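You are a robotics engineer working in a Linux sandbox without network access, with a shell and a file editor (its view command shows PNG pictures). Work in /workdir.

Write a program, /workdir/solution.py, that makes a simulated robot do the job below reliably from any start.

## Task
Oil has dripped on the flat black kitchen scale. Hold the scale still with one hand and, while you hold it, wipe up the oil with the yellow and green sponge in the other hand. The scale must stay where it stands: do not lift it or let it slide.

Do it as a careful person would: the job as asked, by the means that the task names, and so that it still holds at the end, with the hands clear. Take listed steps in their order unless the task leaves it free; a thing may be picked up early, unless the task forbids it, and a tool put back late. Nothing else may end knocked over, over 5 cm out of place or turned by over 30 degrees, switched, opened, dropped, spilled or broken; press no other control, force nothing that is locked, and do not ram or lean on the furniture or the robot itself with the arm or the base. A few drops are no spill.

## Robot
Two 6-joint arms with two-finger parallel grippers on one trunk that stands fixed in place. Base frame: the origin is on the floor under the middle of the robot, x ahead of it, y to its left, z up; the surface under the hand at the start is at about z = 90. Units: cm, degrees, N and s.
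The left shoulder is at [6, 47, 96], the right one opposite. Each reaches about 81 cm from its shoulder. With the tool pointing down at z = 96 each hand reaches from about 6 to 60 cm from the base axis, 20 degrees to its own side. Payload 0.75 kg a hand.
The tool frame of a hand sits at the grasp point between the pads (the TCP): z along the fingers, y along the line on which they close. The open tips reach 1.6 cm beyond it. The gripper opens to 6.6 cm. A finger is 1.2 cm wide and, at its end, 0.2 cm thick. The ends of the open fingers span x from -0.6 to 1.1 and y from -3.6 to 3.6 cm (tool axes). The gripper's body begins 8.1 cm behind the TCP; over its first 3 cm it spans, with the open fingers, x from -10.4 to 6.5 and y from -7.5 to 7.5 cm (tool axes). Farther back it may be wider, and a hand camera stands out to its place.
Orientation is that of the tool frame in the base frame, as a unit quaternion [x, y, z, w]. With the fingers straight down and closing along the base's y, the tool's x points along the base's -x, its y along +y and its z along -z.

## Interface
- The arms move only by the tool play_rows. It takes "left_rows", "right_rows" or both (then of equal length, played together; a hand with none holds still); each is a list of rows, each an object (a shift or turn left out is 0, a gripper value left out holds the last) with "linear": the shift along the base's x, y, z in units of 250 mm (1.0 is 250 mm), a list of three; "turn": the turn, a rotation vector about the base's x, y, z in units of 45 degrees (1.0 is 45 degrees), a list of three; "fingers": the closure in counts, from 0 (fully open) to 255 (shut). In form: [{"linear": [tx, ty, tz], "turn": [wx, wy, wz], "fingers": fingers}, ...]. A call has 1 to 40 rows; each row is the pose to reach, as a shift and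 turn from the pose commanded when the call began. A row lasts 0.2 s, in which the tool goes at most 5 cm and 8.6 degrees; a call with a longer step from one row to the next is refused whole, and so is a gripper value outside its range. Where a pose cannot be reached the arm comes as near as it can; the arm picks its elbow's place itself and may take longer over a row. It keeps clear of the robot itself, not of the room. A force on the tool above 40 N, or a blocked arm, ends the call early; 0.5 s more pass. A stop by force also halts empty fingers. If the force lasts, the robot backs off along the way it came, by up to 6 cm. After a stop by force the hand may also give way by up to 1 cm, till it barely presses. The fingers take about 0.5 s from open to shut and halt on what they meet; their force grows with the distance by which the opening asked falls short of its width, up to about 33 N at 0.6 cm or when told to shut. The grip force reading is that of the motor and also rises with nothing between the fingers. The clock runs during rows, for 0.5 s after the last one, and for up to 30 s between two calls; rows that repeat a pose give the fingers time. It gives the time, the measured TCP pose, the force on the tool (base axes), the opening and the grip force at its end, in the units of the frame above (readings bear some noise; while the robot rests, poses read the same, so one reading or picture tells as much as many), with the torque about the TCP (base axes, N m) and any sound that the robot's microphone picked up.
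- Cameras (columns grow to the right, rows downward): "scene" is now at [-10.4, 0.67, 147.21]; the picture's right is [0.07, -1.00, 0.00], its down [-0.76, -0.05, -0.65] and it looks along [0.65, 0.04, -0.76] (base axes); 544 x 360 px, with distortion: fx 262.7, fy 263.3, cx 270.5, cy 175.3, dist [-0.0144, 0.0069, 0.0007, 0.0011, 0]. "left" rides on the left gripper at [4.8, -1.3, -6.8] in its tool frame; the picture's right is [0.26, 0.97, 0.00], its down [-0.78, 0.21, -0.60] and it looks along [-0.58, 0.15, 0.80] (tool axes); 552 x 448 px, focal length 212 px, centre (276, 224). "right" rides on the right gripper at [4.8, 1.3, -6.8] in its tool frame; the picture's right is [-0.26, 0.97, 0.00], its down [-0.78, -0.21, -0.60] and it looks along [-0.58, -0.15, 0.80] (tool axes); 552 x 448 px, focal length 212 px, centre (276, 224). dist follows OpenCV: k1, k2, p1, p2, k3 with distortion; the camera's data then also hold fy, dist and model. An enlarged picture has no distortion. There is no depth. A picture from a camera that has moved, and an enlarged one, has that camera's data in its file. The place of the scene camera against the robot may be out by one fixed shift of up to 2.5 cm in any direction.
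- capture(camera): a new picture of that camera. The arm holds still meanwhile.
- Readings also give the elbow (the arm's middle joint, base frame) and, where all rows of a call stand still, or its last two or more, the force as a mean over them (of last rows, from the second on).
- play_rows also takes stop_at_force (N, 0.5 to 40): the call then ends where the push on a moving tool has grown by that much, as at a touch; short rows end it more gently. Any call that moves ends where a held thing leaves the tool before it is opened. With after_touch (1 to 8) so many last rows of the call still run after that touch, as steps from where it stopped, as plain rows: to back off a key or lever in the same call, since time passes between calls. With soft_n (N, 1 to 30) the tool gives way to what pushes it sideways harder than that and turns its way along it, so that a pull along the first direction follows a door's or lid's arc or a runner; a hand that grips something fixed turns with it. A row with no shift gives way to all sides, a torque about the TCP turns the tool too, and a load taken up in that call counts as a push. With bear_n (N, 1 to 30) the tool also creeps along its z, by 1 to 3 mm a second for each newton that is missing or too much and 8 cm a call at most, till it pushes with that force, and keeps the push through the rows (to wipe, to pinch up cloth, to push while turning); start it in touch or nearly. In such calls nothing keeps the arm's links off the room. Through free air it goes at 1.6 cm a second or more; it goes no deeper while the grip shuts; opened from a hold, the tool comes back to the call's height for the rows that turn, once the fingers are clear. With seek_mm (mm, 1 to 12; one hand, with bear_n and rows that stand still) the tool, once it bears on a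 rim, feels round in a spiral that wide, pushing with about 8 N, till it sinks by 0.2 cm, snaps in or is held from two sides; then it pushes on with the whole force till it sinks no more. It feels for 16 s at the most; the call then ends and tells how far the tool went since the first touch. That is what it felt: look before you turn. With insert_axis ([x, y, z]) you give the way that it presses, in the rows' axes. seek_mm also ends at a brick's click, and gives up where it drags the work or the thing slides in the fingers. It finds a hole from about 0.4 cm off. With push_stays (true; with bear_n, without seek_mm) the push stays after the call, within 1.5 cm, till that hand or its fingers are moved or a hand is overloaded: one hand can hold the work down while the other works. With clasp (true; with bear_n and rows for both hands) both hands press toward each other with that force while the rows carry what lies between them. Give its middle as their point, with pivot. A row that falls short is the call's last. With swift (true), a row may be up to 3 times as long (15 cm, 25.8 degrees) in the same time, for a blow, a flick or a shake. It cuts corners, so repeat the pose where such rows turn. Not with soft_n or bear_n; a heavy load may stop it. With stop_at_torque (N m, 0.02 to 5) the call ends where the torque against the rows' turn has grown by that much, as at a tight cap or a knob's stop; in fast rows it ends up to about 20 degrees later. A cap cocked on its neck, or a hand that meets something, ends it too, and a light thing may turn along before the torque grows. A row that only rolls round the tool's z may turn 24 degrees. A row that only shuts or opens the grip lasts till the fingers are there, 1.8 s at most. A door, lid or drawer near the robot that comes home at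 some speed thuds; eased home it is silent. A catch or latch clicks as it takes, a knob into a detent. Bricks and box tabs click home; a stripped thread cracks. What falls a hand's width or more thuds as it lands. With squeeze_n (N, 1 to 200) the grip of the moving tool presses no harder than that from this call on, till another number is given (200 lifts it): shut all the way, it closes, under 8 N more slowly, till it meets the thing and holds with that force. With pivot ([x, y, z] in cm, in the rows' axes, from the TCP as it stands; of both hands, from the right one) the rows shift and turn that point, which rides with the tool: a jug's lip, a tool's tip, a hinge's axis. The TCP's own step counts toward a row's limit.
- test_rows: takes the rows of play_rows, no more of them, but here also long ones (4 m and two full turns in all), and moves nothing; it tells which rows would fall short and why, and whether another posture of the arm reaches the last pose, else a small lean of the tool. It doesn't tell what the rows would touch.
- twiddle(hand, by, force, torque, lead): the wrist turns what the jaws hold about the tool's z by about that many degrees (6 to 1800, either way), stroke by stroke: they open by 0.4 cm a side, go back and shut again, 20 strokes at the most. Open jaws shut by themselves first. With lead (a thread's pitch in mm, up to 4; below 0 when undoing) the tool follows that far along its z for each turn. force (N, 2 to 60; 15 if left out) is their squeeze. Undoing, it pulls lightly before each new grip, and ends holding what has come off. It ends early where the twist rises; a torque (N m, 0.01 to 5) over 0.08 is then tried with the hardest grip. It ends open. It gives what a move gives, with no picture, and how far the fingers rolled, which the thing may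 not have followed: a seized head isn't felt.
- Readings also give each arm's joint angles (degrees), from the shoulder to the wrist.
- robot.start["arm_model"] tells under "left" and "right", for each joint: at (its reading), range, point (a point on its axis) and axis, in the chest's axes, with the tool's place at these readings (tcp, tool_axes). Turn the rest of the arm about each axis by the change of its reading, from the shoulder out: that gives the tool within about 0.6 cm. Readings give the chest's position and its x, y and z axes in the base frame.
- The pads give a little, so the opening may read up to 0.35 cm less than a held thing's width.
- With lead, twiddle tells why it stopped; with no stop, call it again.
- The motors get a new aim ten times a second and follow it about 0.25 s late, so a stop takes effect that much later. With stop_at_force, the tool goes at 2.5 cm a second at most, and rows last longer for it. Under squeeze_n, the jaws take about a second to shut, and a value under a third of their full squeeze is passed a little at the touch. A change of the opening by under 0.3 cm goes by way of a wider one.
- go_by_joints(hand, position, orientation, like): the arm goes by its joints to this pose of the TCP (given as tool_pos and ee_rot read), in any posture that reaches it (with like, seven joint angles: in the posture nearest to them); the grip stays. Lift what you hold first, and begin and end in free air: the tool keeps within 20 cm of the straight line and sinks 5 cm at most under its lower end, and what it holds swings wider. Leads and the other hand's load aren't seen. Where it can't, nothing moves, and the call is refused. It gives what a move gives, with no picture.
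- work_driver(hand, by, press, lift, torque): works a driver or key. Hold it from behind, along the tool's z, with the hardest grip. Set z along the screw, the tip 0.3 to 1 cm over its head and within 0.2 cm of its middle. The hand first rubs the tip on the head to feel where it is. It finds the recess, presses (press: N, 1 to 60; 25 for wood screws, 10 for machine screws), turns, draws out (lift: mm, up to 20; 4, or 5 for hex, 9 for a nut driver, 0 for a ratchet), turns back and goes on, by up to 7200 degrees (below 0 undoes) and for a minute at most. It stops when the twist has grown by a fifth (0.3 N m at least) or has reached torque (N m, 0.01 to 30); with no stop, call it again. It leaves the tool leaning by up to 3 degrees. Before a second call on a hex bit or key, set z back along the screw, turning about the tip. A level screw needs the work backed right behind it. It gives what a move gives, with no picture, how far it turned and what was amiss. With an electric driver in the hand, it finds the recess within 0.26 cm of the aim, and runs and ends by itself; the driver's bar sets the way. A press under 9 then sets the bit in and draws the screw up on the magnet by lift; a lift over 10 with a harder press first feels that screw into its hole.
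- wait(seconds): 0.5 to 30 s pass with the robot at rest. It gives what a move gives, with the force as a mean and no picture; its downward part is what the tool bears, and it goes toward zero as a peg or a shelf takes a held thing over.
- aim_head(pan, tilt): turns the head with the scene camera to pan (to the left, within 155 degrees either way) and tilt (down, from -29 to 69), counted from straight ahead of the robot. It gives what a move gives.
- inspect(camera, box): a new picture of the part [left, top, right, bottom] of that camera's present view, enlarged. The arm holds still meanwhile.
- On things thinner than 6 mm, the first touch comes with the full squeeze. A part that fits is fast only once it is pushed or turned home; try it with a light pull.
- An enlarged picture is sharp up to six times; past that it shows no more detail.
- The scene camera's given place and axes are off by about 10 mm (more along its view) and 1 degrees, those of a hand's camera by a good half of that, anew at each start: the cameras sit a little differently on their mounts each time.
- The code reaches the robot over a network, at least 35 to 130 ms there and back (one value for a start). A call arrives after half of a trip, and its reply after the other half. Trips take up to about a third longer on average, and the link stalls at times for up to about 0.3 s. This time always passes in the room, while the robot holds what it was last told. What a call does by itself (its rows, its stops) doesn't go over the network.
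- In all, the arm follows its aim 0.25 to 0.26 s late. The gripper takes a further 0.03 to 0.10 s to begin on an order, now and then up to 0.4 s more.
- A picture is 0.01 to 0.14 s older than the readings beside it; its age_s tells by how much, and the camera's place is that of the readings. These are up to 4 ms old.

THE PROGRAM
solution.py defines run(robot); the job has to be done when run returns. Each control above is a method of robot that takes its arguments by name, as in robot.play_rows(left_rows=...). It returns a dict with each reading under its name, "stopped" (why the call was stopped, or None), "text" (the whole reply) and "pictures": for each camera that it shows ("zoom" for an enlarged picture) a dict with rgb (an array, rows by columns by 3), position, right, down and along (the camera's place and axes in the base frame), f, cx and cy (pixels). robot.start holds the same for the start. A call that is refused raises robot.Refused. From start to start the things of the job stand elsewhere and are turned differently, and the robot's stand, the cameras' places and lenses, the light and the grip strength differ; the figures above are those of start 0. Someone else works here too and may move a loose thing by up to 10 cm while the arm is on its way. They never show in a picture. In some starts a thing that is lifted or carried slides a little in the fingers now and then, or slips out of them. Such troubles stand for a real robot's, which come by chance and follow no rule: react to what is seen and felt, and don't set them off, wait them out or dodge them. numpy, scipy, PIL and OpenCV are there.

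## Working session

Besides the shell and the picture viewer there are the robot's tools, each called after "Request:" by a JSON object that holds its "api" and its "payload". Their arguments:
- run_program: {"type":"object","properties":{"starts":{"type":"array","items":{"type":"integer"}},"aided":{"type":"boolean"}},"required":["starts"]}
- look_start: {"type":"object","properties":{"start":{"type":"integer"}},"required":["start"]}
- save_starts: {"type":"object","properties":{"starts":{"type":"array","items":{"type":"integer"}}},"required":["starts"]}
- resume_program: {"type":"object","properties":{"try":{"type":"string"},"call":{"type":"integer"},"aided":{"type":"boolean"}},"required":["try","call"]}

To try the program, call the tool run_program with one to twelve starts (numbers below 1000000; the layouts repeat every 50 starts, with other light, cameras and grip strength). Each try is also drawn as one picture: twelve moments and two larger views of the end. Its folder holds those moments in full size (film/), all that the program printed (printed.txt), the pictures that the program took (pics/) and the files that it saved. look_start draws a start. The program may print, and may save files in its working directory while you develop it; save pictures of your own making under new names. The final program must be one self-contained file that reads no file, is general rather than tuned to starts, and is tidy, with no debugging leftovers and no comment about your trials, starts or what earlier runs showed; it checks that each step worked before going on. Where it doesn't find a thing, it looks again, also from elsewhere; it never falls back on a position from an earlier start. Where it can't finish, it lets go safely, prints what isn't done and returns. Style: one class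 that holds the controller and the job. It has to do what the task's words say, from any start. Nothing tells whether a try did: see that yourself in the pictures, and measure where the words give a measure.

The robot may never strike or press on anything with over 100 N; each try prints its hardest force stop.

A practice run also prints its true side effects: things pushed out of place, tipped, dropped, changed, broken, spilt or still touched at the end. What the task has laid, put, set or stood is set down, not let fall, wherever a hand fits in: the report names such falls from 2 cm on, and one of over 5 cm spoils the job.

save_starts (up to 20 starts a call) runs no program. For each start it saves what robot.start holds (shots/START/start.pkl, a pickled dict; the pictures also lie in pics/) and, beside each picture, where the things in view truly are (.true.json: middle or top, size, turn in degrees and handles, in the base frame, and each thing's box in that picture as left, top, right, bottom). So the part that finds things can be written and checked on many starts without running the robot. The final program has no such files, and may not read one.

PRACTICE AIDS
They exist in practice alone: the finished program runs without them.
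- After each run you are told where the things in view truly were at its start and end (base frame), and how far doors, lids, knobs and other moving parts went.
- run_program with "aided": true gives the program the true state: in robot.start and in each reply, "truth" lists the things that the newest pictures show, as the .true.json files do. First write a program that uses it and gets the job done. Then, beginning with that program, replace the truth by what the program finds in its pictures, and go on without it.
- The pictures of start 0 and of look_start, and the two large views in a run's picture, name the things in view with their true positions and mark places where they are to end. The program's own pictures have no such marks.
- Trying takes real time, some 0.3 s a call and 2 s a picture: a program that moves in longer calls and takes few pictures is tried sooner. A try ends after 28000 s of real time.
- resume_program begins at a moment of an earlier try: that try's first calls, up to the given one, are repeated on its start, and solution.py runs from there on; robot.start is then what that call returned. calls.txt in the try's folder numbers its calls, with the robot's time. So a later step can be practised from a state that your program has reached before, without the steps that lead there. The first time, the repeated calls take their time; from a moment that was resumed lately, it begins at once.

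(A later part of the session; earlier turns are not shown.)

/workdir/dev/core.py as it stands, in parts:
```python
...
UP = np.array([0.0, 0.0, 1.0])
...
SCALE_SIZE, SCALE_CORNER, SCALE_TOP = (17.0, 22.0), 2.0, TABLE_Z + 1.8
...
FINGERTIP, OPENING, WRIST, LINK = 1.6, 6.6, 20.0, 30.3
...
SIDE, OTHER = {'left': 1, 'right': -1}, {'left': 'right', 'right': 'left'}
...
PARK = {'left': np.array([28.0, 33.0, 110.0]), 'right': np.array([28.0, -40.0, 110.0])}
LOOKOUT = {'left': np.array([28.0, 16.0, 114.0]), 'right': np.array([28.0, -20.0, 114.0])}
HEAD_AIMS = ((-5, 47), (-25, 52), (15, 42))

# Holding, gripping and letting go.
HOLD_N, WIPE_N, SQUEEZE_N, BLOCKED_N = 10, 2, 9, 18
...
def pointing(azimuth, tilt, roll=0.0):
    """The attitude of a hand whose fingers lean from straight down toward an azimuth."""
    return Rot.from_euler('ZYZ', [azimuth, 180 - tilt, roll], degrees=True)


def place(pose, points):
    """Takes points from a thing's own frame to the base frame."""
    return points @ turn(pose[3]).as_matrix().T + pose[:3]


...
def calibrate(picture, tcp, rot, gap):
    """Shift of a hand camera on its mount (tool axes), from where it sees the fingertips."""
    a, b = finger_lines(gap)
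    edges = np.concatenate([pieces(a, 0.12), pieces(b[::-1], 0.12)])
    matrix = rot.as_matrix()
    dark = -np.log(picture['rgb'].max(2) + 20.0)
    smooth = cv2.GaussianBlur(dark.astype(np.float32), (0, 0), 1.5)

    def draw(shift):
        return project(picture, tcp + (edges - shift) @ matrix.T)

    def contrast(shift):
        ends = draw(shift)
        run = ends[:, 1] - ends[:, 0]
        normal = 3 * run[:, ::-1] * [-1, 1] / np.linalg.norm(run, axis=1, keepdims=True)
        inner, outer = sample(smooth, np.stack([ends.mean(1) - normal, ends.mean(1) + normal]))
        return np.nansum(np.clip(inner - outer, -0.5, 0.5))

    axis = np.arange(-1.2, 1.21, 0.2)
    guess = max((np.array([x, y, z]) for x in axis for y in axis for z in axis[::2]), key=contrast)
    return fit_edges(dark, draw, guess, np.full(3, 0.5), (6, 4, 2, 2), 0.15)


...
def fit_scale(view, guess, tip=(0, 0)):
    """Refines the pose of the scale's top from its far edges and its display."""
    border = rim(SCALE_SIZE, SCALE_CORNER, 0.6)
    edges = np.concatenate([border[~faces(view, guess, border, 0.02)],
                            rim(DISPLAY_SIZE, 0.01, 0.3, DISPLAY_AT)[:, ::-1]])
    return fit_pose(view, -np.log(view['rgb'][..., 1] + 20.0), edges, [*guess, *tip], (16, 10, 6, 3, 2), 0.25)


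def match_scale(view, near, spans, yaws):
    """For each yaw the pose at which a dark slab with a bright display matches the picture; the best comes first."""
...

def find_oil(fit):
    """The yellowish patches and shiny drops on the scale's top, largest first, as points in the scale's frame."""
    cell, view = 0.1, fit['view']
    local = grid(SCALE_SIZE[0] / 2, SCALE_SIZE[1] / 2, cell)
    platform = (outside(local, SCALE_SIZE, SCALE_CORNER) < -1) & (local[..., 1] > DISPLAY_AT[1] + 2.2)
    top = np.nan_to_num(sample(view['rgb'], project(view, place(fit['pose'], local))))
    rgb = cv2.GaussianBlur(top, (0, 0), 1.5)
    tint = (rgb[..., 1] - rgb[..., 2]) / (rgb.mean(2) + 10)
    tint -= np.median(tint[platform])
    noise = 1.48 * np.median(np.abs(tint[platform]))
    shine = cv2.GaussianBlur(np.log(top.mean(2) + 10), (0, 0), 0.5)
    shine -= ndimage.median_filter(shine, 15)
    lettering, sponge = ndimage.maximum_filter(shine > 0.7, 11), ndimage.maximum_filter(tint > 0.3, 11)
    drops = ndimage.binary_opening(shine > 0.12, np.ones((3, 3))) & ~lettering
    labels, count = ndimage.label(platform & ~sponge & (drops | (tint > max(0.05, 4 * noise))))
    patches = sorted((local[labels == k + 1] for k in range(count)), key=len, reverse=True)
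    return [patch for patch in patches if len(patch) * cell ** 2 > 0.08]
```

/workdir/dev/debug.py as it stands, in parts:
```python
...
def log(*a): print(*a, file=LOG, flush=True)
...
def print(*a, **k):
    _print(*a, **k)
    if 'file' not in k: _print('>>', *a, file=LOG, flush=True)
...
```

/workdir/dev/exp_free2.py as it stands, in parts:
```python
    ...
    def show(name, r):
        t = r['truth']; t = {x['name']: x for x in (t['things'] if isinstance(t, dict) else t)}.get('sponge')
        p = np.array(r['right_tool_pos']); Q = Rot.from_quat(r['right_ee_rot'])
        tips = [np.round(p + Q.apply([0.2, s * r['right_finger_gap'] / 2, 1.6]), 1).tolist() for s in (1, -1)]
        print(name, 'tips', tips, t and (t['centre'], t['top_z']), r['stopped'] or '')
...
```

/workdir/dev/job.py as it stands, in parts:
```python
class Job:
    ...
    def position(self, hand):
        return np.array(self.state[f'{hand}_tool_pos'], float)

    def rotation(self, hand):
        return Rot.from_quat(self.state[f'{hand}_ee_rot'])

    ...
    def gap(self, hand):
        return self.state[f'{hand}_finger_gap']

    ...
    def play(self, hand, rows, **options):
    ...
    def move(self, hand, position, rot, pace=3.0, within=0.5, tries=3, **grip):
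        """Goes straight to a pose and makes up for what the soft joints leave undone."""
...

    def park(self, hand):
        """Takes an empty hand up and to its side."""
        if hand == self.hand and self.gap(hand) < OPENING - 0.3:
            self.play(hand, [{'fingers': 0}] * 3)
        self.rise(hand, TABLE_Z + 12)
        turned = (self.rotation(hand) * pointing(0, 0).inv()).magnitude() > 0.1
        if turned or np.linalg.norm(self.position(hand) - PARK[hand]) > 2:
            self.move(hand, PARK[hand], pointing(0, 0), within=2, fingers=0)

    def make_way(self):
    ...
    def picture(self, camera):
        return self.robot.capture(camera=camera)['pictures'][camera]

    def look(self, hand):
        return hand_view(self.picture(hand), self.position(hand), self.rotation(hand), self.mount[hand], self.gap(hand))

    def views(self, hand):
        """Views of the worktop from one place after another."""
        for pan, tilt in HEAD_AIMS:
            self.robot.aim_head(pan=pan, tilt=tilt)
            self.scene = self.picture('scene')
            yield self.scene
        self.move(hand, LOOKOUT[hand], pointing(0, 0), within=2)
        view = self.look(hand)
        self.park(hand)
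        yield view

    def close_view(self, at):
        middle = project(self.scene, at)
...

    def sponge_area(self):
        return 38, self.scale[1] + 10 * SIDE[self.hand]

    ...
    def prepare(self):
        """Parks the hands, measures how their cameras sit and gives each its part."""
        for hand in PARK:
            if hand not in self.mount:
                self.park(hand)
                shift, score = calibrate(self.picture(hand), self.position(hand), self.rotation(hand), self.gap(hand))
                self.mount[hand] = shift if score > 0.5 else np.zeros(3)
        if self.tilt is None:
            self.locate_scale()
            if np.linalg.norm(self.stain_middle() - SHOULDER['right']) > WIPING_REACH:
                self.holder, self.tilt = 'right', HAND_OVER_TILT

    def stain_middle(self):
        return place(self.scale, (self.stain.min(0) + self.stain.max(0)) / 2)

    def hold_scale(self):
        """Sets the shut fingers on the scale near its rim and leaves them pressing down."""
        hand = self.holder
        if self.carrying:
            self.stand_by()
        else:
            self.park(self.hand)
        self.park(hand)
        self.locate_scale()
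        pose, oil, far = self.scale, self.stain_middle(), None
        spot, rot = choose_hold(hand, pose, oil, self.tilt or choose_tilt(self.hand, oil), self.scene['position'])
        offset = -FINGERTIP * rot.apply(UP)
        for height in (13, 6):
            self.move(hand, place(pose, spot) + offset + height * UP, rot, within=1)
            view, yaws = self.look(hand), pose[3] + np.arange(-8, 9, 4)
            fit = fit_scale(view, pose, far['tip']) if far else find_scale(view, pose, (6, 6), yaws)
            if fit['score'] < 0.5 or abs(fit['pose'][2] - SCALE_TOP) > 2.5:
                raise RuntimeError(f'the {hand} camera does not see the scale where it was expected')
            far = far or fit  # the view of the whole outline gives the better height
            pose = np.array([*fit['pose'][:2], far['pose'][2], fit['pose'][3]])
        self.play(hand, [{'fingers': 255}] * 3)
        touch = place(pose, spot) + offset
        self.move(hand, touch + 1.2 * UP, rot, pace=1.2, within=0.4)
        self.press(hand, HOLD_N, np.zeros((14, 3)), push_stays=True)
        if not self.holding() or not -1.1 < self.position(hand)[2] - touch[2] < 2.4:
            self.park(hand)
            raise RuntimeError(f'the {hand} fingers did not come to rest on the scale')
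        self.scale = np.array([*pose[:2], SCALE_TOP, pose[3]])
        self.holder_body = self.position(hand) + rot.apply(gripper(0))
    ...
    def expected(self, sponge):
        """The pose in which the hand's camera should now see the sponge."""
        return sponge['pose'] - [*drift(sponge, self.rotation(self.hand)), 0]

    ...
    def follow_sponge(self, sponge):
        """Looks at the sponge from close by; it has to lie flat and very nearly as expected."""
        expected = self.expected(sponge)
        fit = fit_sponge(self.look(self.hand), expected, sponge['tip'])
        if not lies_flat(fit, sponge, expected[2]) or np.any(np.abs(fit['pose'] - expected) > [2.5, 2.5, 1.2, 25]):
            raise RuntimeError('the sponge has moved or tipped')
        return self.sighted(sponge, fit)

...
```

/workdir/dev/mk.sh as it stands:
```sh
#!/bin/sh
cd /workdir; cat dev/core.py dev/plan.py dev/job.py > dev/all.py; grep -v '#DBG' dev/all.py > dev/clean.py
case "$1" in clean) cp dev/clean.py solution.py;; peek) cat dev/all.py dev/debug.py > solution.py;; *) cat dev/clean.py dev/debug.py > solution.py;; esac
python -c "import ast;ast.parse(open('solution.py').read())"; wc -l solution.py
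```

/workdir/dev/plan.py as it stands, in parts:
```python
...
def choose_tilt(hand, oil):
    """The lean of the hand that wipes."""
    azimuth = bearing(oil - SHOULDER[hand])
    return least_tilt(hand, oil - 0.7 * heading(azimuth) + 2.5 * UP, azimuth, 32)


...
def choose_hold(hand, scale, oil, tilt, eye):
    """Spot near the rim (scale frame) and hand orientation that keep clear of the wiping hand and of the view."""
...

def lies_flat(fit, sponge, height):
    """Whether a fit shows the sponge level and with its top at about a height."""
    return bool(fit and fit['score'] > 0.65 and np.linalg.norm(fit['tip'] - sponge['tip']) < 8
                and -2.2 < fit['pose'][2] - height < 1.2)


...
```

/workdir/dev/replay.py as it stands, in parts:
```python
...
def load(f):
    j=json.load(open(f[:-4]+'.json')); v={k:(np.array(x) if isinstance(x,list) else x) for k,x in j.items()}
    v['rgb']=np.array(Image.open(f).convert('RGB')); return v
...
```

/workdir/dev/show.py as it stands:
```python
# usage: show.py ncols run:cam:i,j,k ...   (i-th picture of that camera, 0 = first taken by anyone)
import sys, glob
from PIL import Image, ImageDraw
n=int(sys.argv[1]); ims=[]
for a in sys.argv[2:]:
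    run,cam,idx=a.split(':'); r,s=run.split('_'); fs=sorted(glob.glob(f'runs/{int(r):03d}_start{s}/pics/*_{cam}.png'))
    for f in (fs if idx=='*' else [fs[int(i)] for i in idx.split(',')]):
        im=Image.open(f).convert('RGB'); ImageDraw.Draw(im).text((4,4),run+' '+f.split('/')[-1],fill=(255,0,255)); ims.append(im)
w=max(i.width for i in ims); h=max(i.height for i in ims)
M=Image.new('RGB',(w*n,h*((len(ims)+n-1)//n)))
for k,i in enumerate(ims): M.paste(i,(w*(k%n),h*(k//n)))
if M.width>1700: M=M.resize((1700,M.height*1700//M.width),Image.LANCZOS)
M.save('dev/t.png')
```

View /workdir/dev/t.png

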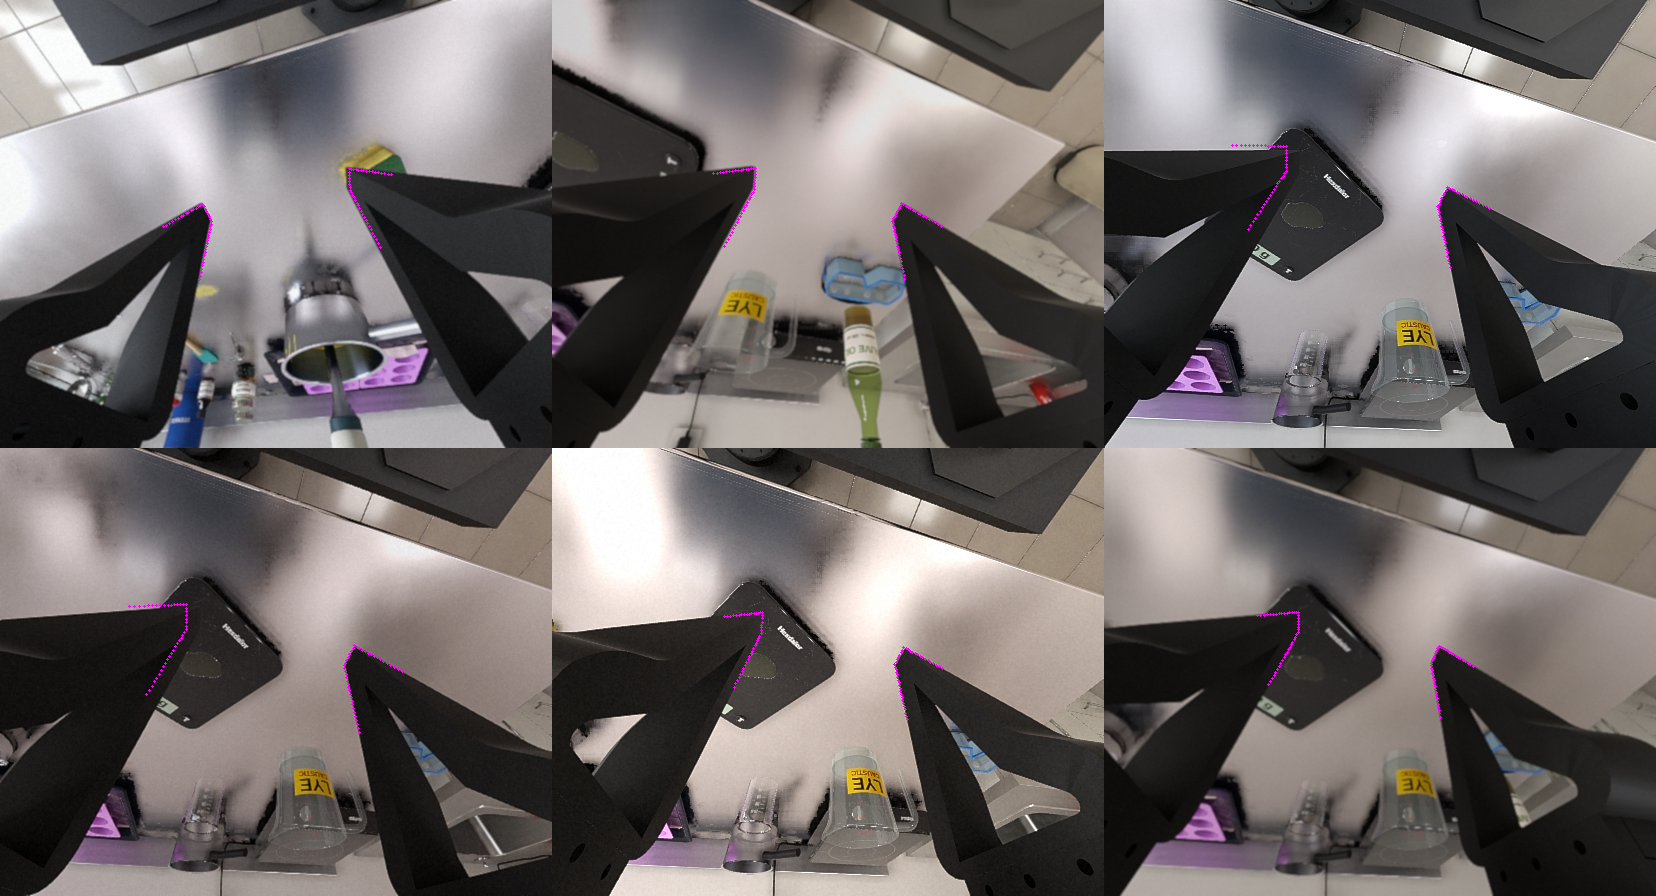

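```bash
cd /workdir && python - <<'E'
import re
c=open('dev/core.py').read(); j=open('dev/job.py').read(); p=open('dev/plan.py').read()
def sub(s,a,b):
    assert s.count(a)==1,a
    return s.replace(a,b)
c=sub(c,"axis = np.arange(-1.2, 1.21, 0.2)","axis = 0.2 * np.arange(-6, 7)")
c=sub(c,"HEAD_AIMS = ((-5, 47), (-25, 52), (15, 42))\n","HEAD_AIMS = ((-5, 47), (-25, 52), (15, 42))\nSIDESTEPS = ((0, 0, 0), (-4, 0, 2), (-2, 4, 2), (-2, -4, 2))\n")
c=sub(c,'''def find_oil(fit):''','''def refind_scale(view, pose):
    """The best fit close to a known pose. That pose is tried as well, since a finger may hide the display."""
    guesses = [pose, *match_scale(view, pose, (6, 6), pose[3] + np.arange(-8, 9, 4))]
    return max((fit_scale(view, guess) for guess in guesses), key=lambda fit: fit['score'])


def find_oil(fit):''')
p=sub(p,'''def lies_flat(fit, sponge, height):
    """Whether a fit shows the sponge level and with its top at about a height."""
    return bool(fit and fit['score'] > 0.65 and''','''def lies_flat(fit, sponge, height, least=0.65):
    """Whether a fit with at least some score shows the sponge level and with its top at about a height."""
    return bool(fit and fit['score'] > least and''')
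j=sub(j,'''        if not lies_flat(fit, sponge, expected[2]) or np.any(np.abs(fit['pose'] - expected) > [2.5, 2.5, 1.2, 25]):
''','''        moved = np.any(np.abs(fit['pose'] - expected) > [2.5, 2.5, 1.2, 25])
        if moved or not lies_flat(fit, sponge, expected[2], least=0.5):
''')
j=sub(j,'''    def views(self, hand):''','''    def measure_mount(self, hand):
        """How a hand's camera sits. The hand turns until its fingertips stand out against what lies behind them."""
        fits = []
        self.park(hand)
        for azimuth in (35, -35, 0):
            fits.append(calibrate(self.picture(hand), self.position(hand), self.rotation(hand), self.gap(hand)))
            if fits[-1][1] > 0.85:
                break
            self.move(hand, PARK[hand], pointing(SIDE[hand] * azimuth, 0), within=2)
        return max(fits, key=lambda fit: fit[1])[0]

    def views(self, hand):''')
j=sub(j,'''                self.park(hand)
                shift, score = calibrate(self.picture(hand), self.position(hand), self.rotation(hand), self.gap(hand))
                self.mount[hand] = shift if score > 0.5 else np.zeros(3)
''','''                self.mount[hand] = self.measure_mount(hand)
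''')
j=sub(j,'''    def sponge_area(self):''','''    def sight_scale(self, position, rot, least, refit):
        """Fits the scale in the holder's camera; while the fit is poor, the hand looks again from a little aside."""
        for shift in SIDESTEPS:
            self.move(self.holder, position + shift, rot, within=1)
            fit = refit(self.look(self.holder))
            if fit['score'] > least and abs(fit['pose'][2] - SCALE_TOP) < 2.5:
                return fit
        raise RuntimeError(f'the {self.holder} camera does not see the scale where it was expected')

    def sponge_area(self):''')
a=j.index("        pose, oil, far = self.scale"); b=j.index("        self.play(hand, [{'fingers': 255}] * 3)")
j=j[:a]+'''        oil = self.stain_middle()
        spot, rot = choose_hold(hand, self.scale, oil, self.tilt or choose_tilt(self.hand, oil), self.scene['position'])
        offset = -FINGERTIP * rot.apply(UP)
        far = self.sight_scale(place(self.scale, spot) + offset + 13 * UP, rot, 0.72,
                               lambda view: refind_scale(view, self.scale))
        near = self.sight_scale(place(far['pose'], spot) + offset + 6 * UP, rot, 0.5,
                                lambda view: fit_scale(view, far['pose'], far['tip']))
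        pose = np.array([*near['pose'][:2], far['pose'][2], near['pose'][3]])  # the far view gives the better height
'''+j[b:]
j=sub(j,'"""Parks the hands, measures how their cameras sit and gives each its part."""','"""Measures how the hands\' cameras sit and gives each hand its part."""')
open('dev/core.py','w').write(c); open('dev/job.py','w').write(j); open('dev/plan.py','w').write(p)
E
dev/mk.sh clean; awk 'length>120' solution.py
cat > /tmp/g.py <<'E'
import glob,re,numpy as np
num=lambda s:[float(x) for x in re.findall(r'-?\d+\.?\d*',s.replace('np.float64',''))]
out=[]
for d in sorted(glob.glob('/workdir/runs/0[3456]*_start*')):
    try: L=open(d+'/log.txt').read().split('\n')
    except: continue
    g=None;on=False
    for l in L:
        if 'choose_grasp' in l: g=num(l)[:2]
        elif 'capture search_sponge<hover' in l: on=True
        elif on and 'fit_sponge' in l and g:
            n=num(l)
            if n[6]>0.8: out.append((np.hypot(n[0]-g[0],n[1]-g[1]),d.split('/')[-1])); on=False; break
out.sort(); print(len(out),np.percentile([o[0] for o in out],[50,90,99]),out[-8:])
E
python /tmp/g.py
for s in 66055 120269 73100; do echo $s; ls runs/062_start$s/pics/*.png | sed 's/.*\///; s/.png//' | tr '\n' ' '; echo; done
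```

```text
1050 solution.py
109 [1.25       2.53713398 3.07741301] [(np.float64(2.685311899947566), '048_start113'), (np.float64(2.7226457720386605), '045_start23'), (np.float64(2.744886154287643), '052_start113'), (np.float64(2.7986603938313097), '035_start113'), (np.float64(2.828745304901097), '054_start128'), (np.float64(2.878367592924851), '049_start113'), (np.float64(3.0947213121701305), '053_start119'), (np.float64(3.2739120330271545), '053_start118')]
66055
000_left 000_right 000_scene 002_left 005_right 007_scene 008_zoom 010_scene 011_zoom 013_left 016_left 022_scene 024_right 027_right 043_scene 046_right 048_right 067_scene 070_right 072_right 074_right 081_right 085_right 093_right 095_zoom 109_zoom 122_zoom 126_right 132_right 135_right 138_right 
120269
000_left 000_right 000_scene 002_left 005_right 007_scene 008_zoom 010_scene 011_zoom 013_left 017_left 024_scene 027_right 029_right 031_right 038_right 042_right 050_right 052_zoom 065_zoom 078_zoom 091_zoom 094_right 101_right 104_right 107_right 
73100
000_left 000_right 000_scene 002_left 005_right 007_scene 008_zoom 010_scene 011_zoom 013_left 016_left 022_scene 024_right 027_right 043_scene 045_right 049_right 051_right 057_right 062_right 069_right 072_zoom 086_zoom 100_zoom 103_right 109_right 111_right 114_right 
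```

```bash
cd /workdir && python - <<'E'
j=open('dev/job.py').read()
def sub(s,a,b):
    assert s.count(a)==1,a
    return s.replace(a,b)
j=sub(j,'''        self.park(hand)
        for azimuth in (35, -35, 0):
            fits.append(calibrate(self.picture(hand), self.position(hand), self.rotation(hand), self.gap(hand)))
            if fits[-1][1] > 0.85:
                break
            self.move(hand, PARK[hand], pointing(SIDE[hand] * azimuth, 0), within=2)
''','''        for outward in (0, 35, -35):
            self.park(hand, outward)
            fits.append(calibrate(self.picture(hand), self.position(hand), self.rotation(hand), self.gap(hand)))
            if fits[-1][1] > 0.85:
                break
        self.park(hand)
''')
j=sub(j,'''    def park(self, hand):
        """Takes an empty hand up and to its side."""''','''    def park(self, hand, outward=0):
        """Takes an empty hand up and to its side, pointing down and turned outward by some degrees."""''')
j=sub(j,'''        turned = (self.rotation(hand) * pointing(0, 0).inv()).magnitude() > 0.1
        if turned or np.linalg.norm(self.position(hand) - PARK[hand]) > 2:
            self.move(hand, PARK[hand], pointing(0, 0), within=2, fingers=0)
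''','''        rot = pointing(SIDE[hand] * outward, 0)
        turned = (self.rotation(hand) * rot.inv()).magnitude() > 0.1
        if turned or np.linalg.norm(self.position(hand) - PARK[hand]) > 2:
            self.move(hand, PARK[hand], rot, within=2, fingers=0)
''')
open('dev/job.py','w').write(j)
E
dev/mk.sh; python /tmp/f.py | head -8
cat > /tmp/h.py <<'E'
exec(open('/workdir/dev/replay.py').read())
import pickle,time
from multiprocessing import Pool
cs=pickle.load(open('/tmp/holds.pkl','rb'))
def one(i):
    name,pose,views=cs[i]; (v,t,R),(v2,t2,R2)=[(dict(v,rgb=v['rgb'].astype(np.float32)),t,R) for v,t,R in views]
    t0=time.process_time(); f=refind_scale(v,pose); t0=time.process_time()-t0
    n=fit_scale(v2,f['pose'],f['tip'])
    return f['score'],name,n['score'],n['pose']-f['pose'],f['pose'][2],t0
if __name__=='__main__':
    with Pool(2) as p: rs=p.map(one,range(len(cs)))
    rs.sort(key=lambda r:r[0])
    for r in rs[:6]: print(r)
    print(np.percentile([np.linalg.norm(r[3][:2]) for r in rs],[50,90,99,100]),np.percentile([r[4] for r in rs],[0,1,50,99,100]),np.mean([r[5] for r in rs]))
E
python /tmp/h.py
```

```text
1114 solution.py
272
0.62 054_start190 left [-0.79  0.76  0.25]
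0.67 044_start40 left [-0.72  0.41  0.87]
0.72 061_start240 left [-0.06 -0.2  -0.37]
0.74 046_start140 left [ 0.18  0.51 -0.57]
0.75 021_start67 left [-0.43 -0.3   0.11]
0.76 059_start131 right [-0.49  0.1   0.21]
0.77 032_start83 left [-1.05 -0.11  0.15]
(np.float64(0.5294117647058824), '009_start19', np.float64(0.4519230769230769), array([-0.35,  0.3 , -0.19,  0.38]), np.float64(91.7645335499704), 0.472369193)
(np.float64(0.8260869565217391), '023_start84', np.float64(0.8455882352941176), array([ 1.33,  1.02, -1.39, -3.05]), np.float64(93.54677555345819), 0.336741108)
(np.float64(0.8355263157894737), '009_start0', np.float64(0.8608695652173913), array([ 0.02, -0.05,  0.05, -0.36]), np.float64(91.39953856662247), 0.279419512)
(np.float64(0.8452380952380952), '052_start37', np.float64(0.875), array([ 0.22,  0.63, -0.42, -0.39]), np.float64(91.6337138523982), 0.4451742550000013)
(np.float64(0.8470588235294118), '053_start137', np.float64(0.8636363636363636), array([-0.15,  0.05,  0.14,  0.14]), np.float64(91.65944220445294), 0.3955159880000032)
(np.float64(0.8524590163934426), '049_start37', np.float64(0.8842975206611571), array([ 0.5 ,  0.52, -0.51, -0.53]), np.float64(91.74025296315253), 0.4747385669999993)
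[0.27 0.72 1.33 1.68] [90.57 90.59 91.72 92.66 93.55] 0.3262729120152284
```

Request:
{"api": "run_program", "payload": {"starts": [238807,817,190,57], "aided": true}}

```text
start 238807: the program ran to its end; ended at 113 s after 82 calls; force stops 0; side effects: none; picture: runs/063_start238807/film.png
truly, at the start (base frame, cm): sponge middle [41.4, -10.7, 91.6]; kitchen scale middle [42.8, 7.0, 90.9], turned 168.0 degrees; kitchen scale tare button middle [39.3, 16.6, 91.9], slid to -0.0 (shut 0.0, open 0.2); jug of lye solution middle [64.0, 30.0, 97.2], turned 110.0 degrees
truly, at the end (base frame, cm): sponge middle [41.3, -10.7, 91.6]; kitchen scale middle [42.8, 7.0, 90.9], turned 167.0 degrees; kitchen scale tare button middle [39.4, 16.6, 91.9], slid to -0.0 (shut 0.0, open 0.2); splash goggles middle [56.6, 49.1, 91.9], turned -87.0 degrees; jug of lye solution middle [64.0, 30.0, 97.2], turned 110.0 degrees; cordless stick blender middle [67.5, -38.5, 108.5], turned -90.0 degrees; saucepan of soap batter middle [68.5, -31.4, 96.3], turned -90.0 degrees
truly, parts that move: kitchen scale tare button slides from 0 (shut) to 2 (open) mm: -0 at the start, -0 to -0 on the way, -0 at the end; induction plate heat dial turns from 210 (shut) to 0 (open) degrees: 210 at the start, 210 to 210 on the way, 210 at the end
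Done: wiping up the oil.
Done: putting the sponge back.
Done: taking the hands away.

start 817: the program ran to its end; ended at 110 s after 80 calls; force stops 0; side effects: none; picture: runs/063_start817/film.png
truly, at the start (base frame, cm): sponge middle [39.9, -27.4, 91.6]; kitchen scale middle [44.2, 5.0, 90.9], turned 65.0 degrees; kitchen scale tare button middle [54.3, 6.4, 91.9], slid to -0.0 (shut 0.0, open 0.2); cordless stick blender middle [67.5, -38.5, 108.5], turned -90.0 degrees; jug of lye solution middle [64.0, 30.0, 97.2], turned 110.0 degrees
truly, at the end (base frame, cm): sponge middle [40.3, -27.3, 91.6]; kitchen scale middle [44.3, 4.9, 90.9], turned 66.0 degrees; splash goggles middle [56.6, 49.1, 91.9], turned -87.0 degrees; jug of lye solution middle [64.0, 30.0, 97.2], turned 110.0 degrees; cordless stick blender middle [67.5, -38.5, 108.5], turned -90.0 degrees; kitchen scale tare button middle [54.4, 6.4, 91.9], slid to -0.0 (shut 0.0, open 0.2); saucepan of soap batter middle [68.5, -31.5, 96.3], turned -90.0 degrees
truly, parts that move: kitchen scale tare button slides from 0 (shut) to 2 (open) mm: -0 at the start, -0 to -0 on the way, -0 at the end
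Done: wiping up the oil.
Done: putting the sponge back.
Done: taking the hands away.

start 190: the program ran to its end; ended at 242 s after 173 calls; force stops 0; side effects: none; picture: runs/063_start190/film.png
truly, at the start (base frame, cm): sponge middle [44.6, -8.1, 91.6]; kitchen scale middle [44.4, 25.0, 90.9], turned 54.0 degrees; kitchen scale tare button middle [54.6, 24.4, 91.9], slid to -0.0 (shut 0.0, open 0.2); probe thermometer middle [58.0, -72.1, 90.9], turned -90.0 degrees; jug of lye solution middle [64.0, 50.0, 97.2], turned 110.0 degrees; splash goggles middle [56.6, 69.1, 91.9], turned -87.0 degrees; spatula with a wooden handle middle [73.5, -53.5, 90.6], turned -178.0 degrees; lab beaker middle [80.0, 30.2, 94.7], turned -90.0 degrees
truly, at the end (base frame, cm): sponge middle [44.3, -8.6, 91.6]; kitchen scale middle [44.4, 25.0, 90.9], turned 54.0 degrees; kitchen scale tare button middle [54.6, 24.4, 91.9], slid to -0.0 (shut 0.0, open 0.2); jug of lye solution middle [64.0, 50.0, 97.2], turned 110.0 degrees; cordless stick blender middle [67.5, -18.5, 108.5], turned -90.0 degrees
truly, parts that move: kitchen scale tare button slides from 0 (shut) to 2 (open) mm: -0 at the start, -0 to -0 on the way, -0 at the end
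Done: wiping up the oil.
Done: putting the sponge back.
Done: taking the hands away.

start 57: the program ran to its end; ended at 113 s after 77 calls; force stops 0; side effects: none; picture: runs/063_start57/film.png
truly, at the start (base frame, cm): sponge middle [41.4, -10.7, 91.6]; kitchen scale middle [42.8, 7.0, 90.9], turned 168.0 degrees; kitchen scale tare button middle [39.3, 16.6, 91.9], slid to -0.0 (shut 0.0, open 0.2); jug of lye solution middle [64.0, 30.0, 97.2], turned 110.0 degrees; splash goggles middle [56.6, 49.1, 91.9], turned -87.0 degrees
truly, at the end (base frame, cm): sponge middle [41.9, -11.3, 91.6]; kitchen scale middle [42.8, 7.0, 90.9], turned 168.0 degrees; kitchen scale tare button middle [39.3, 16.6, 91.9], slid to -0.0 (shut 0.0, open 0.2); splash goggles middle [56.6, 49.1, 91.9], turned -87.0 degrees; jug of lye solution middle [64.0, 30.0, 97.2], turned 110.0 degrees; cordless stick blender middle [67.5, -38.5, 108.5], turned -90.0 degrees; saucepan of soap batter middle [68.5, -31.5, 96.3], turned -90.0 degrees; lid middle [68.0, 54.0, 113.3], turned -70.0 degrees
truly, parts that move: kitchen scale tare button slides from 0 (shut) to 2 (open) mm: -0 at the start, -0 to -0 on the way, -0 at the end; induction plate heat dial turns from 210 (shut) to 0 (open) degrees: 210 at the start, 210 to 210 on the way, 210 at the end
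Done: wiping up the oil.
Done: putting the sponge back.
Done: taking the hands away.
```

```bash
cd /workdir && grep -h -E 'calibrate|measure_mount' runs/063_start190/log.txt | cut -c1-120; grep calibrate runs/063_start{817,57}/log.txt; python dev/show.py 3 9_19:left:1,2,3 63_190:left:1,2 63_238807:zoom:-1
```

```text
1 1.8 move<park<measure_mount l [ 28.42  32.96 109.83] st 43.0 F [12.3, -6.1, 5.7] gap 6.6 0.1 -  
2 capture measure_mount<prepare left
    calibrate (array([-0.67,  0.39, -0.5 ]), np.float64(0.7403846153846154))
3 4.0 move<park<measure_mount l [ 27.79  32.95 110.08] st 42.9 F [5.8, -4.0, -0.1] gap 6.6 0.1 -  
4 capture measure_mount<prepare left
    calibrate (array([-0.61,  0.39, -0.46]), np.float64(0.8365384615384616))
5 7.3 move<park<measure_mount l [ 27.75  33.06 110.17] st 43.0 F [-2.8, 0.5, -6.7] gap 6.6 0.1 -  
6 capture measure_mount<prepare left
    calibrate (array([-0.61,  0.47, -0.49]), np.float64(0.9519230769230769))
7 9.6 move<park<measure_mount l [ 27.99  33.04 110.17] st 43.0 F [2.9, -0.8, 2.9] gap 6.6 0.1 -  
8 12.2 move<park<measure_mount r [ 28.29 -39.96 110.04] st 41.3 F [9.1, 0.9, 3.6] gap 6.6 0.0 -  
9 capture measure_mount<prepare right
    calibrate (array([-0.14, -0.3 , -0.34]), np.float64(1.0))
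runs/063_start817/log.txt:    calibrate (array([-0.7 , -0.53,  0.85]), np.float64(1.0))
runs/063_start817/log.txt:    calibrate (array([-0.05,  0.09, -0.16]), np.float64(1.0))
runs/063_start57/log.txt:    calibrate (array([-0.1 ,  0.09,  0.08]), np.float64(1.0))
runs/063_start57/log.txt:    calibrate (array([-0.73, -0.13, -0.38]), np.float64(1.0))
```

View /workdir/dev/t.png

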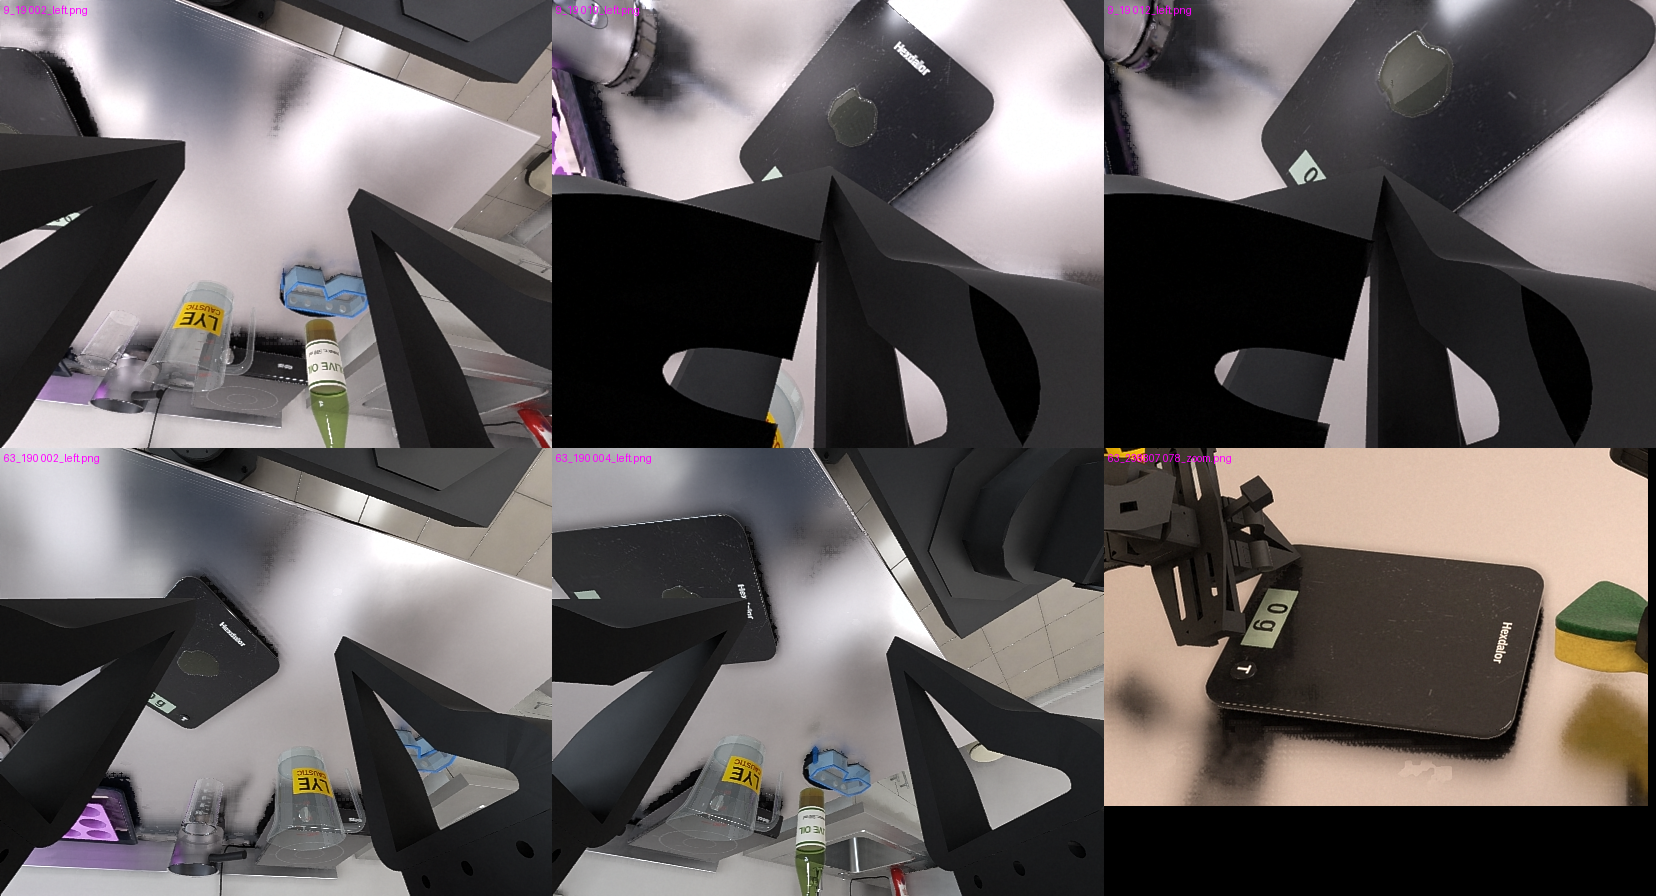

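```bash
cd /workdir && for f in core plan job; do cp dev/$f.py dev/${f}_v63.py; done; dev/mk.sh clean; md5sum solution.py; cat > dev/oil.sh <<'E'
#!/bin/sh
# usage: oil.sh RUN  -> dev/t.png with the last zoom of each try
cd /workdir; a=""; for d in runs/0$1_start*; do a="$a $1_${d##*start}:zoom:-1"; done; python dev/show.py 4 $a
E
chmod +x dev/oil.sh; python -c "
import random; random.seed(7)
L=[20,21,22,23,24,26,27,28,29,30,31,32,33,34,35,36,37,38,39,41,42,43,44,46,47,48,7,40,45,49,0,1,2,3,4,5,6,8,9,10,11,12,13,14,15,16,17,18,19,25]
s=[50*random.randrange(100,19999)+l for l in L]
for i in range(0,50,12): print(s[i:i+12])"
```

```text
1051 solution.py
cd8ff94861587ac871537e13451b98c8  solution.py
[535570, 252171, 651872, 84123, 123674, 882976, 159227, 604128, 959829, 100030, 836381, 356782]
[66433, 145834, 715485, 690136, 119487, 399338, 153639, 907841, 700542, 101843, 931444, 207846]
[370797, 960198, 106357, 950540, 964395, 654949, 86200, 367201, 81302, 917003, 223154, 479455]
[691706, 241308, 890859, 197960, 940361, 510412, 922913, 301114, 173815, 957866, 940867, 312818]
[615119, 164625]
```

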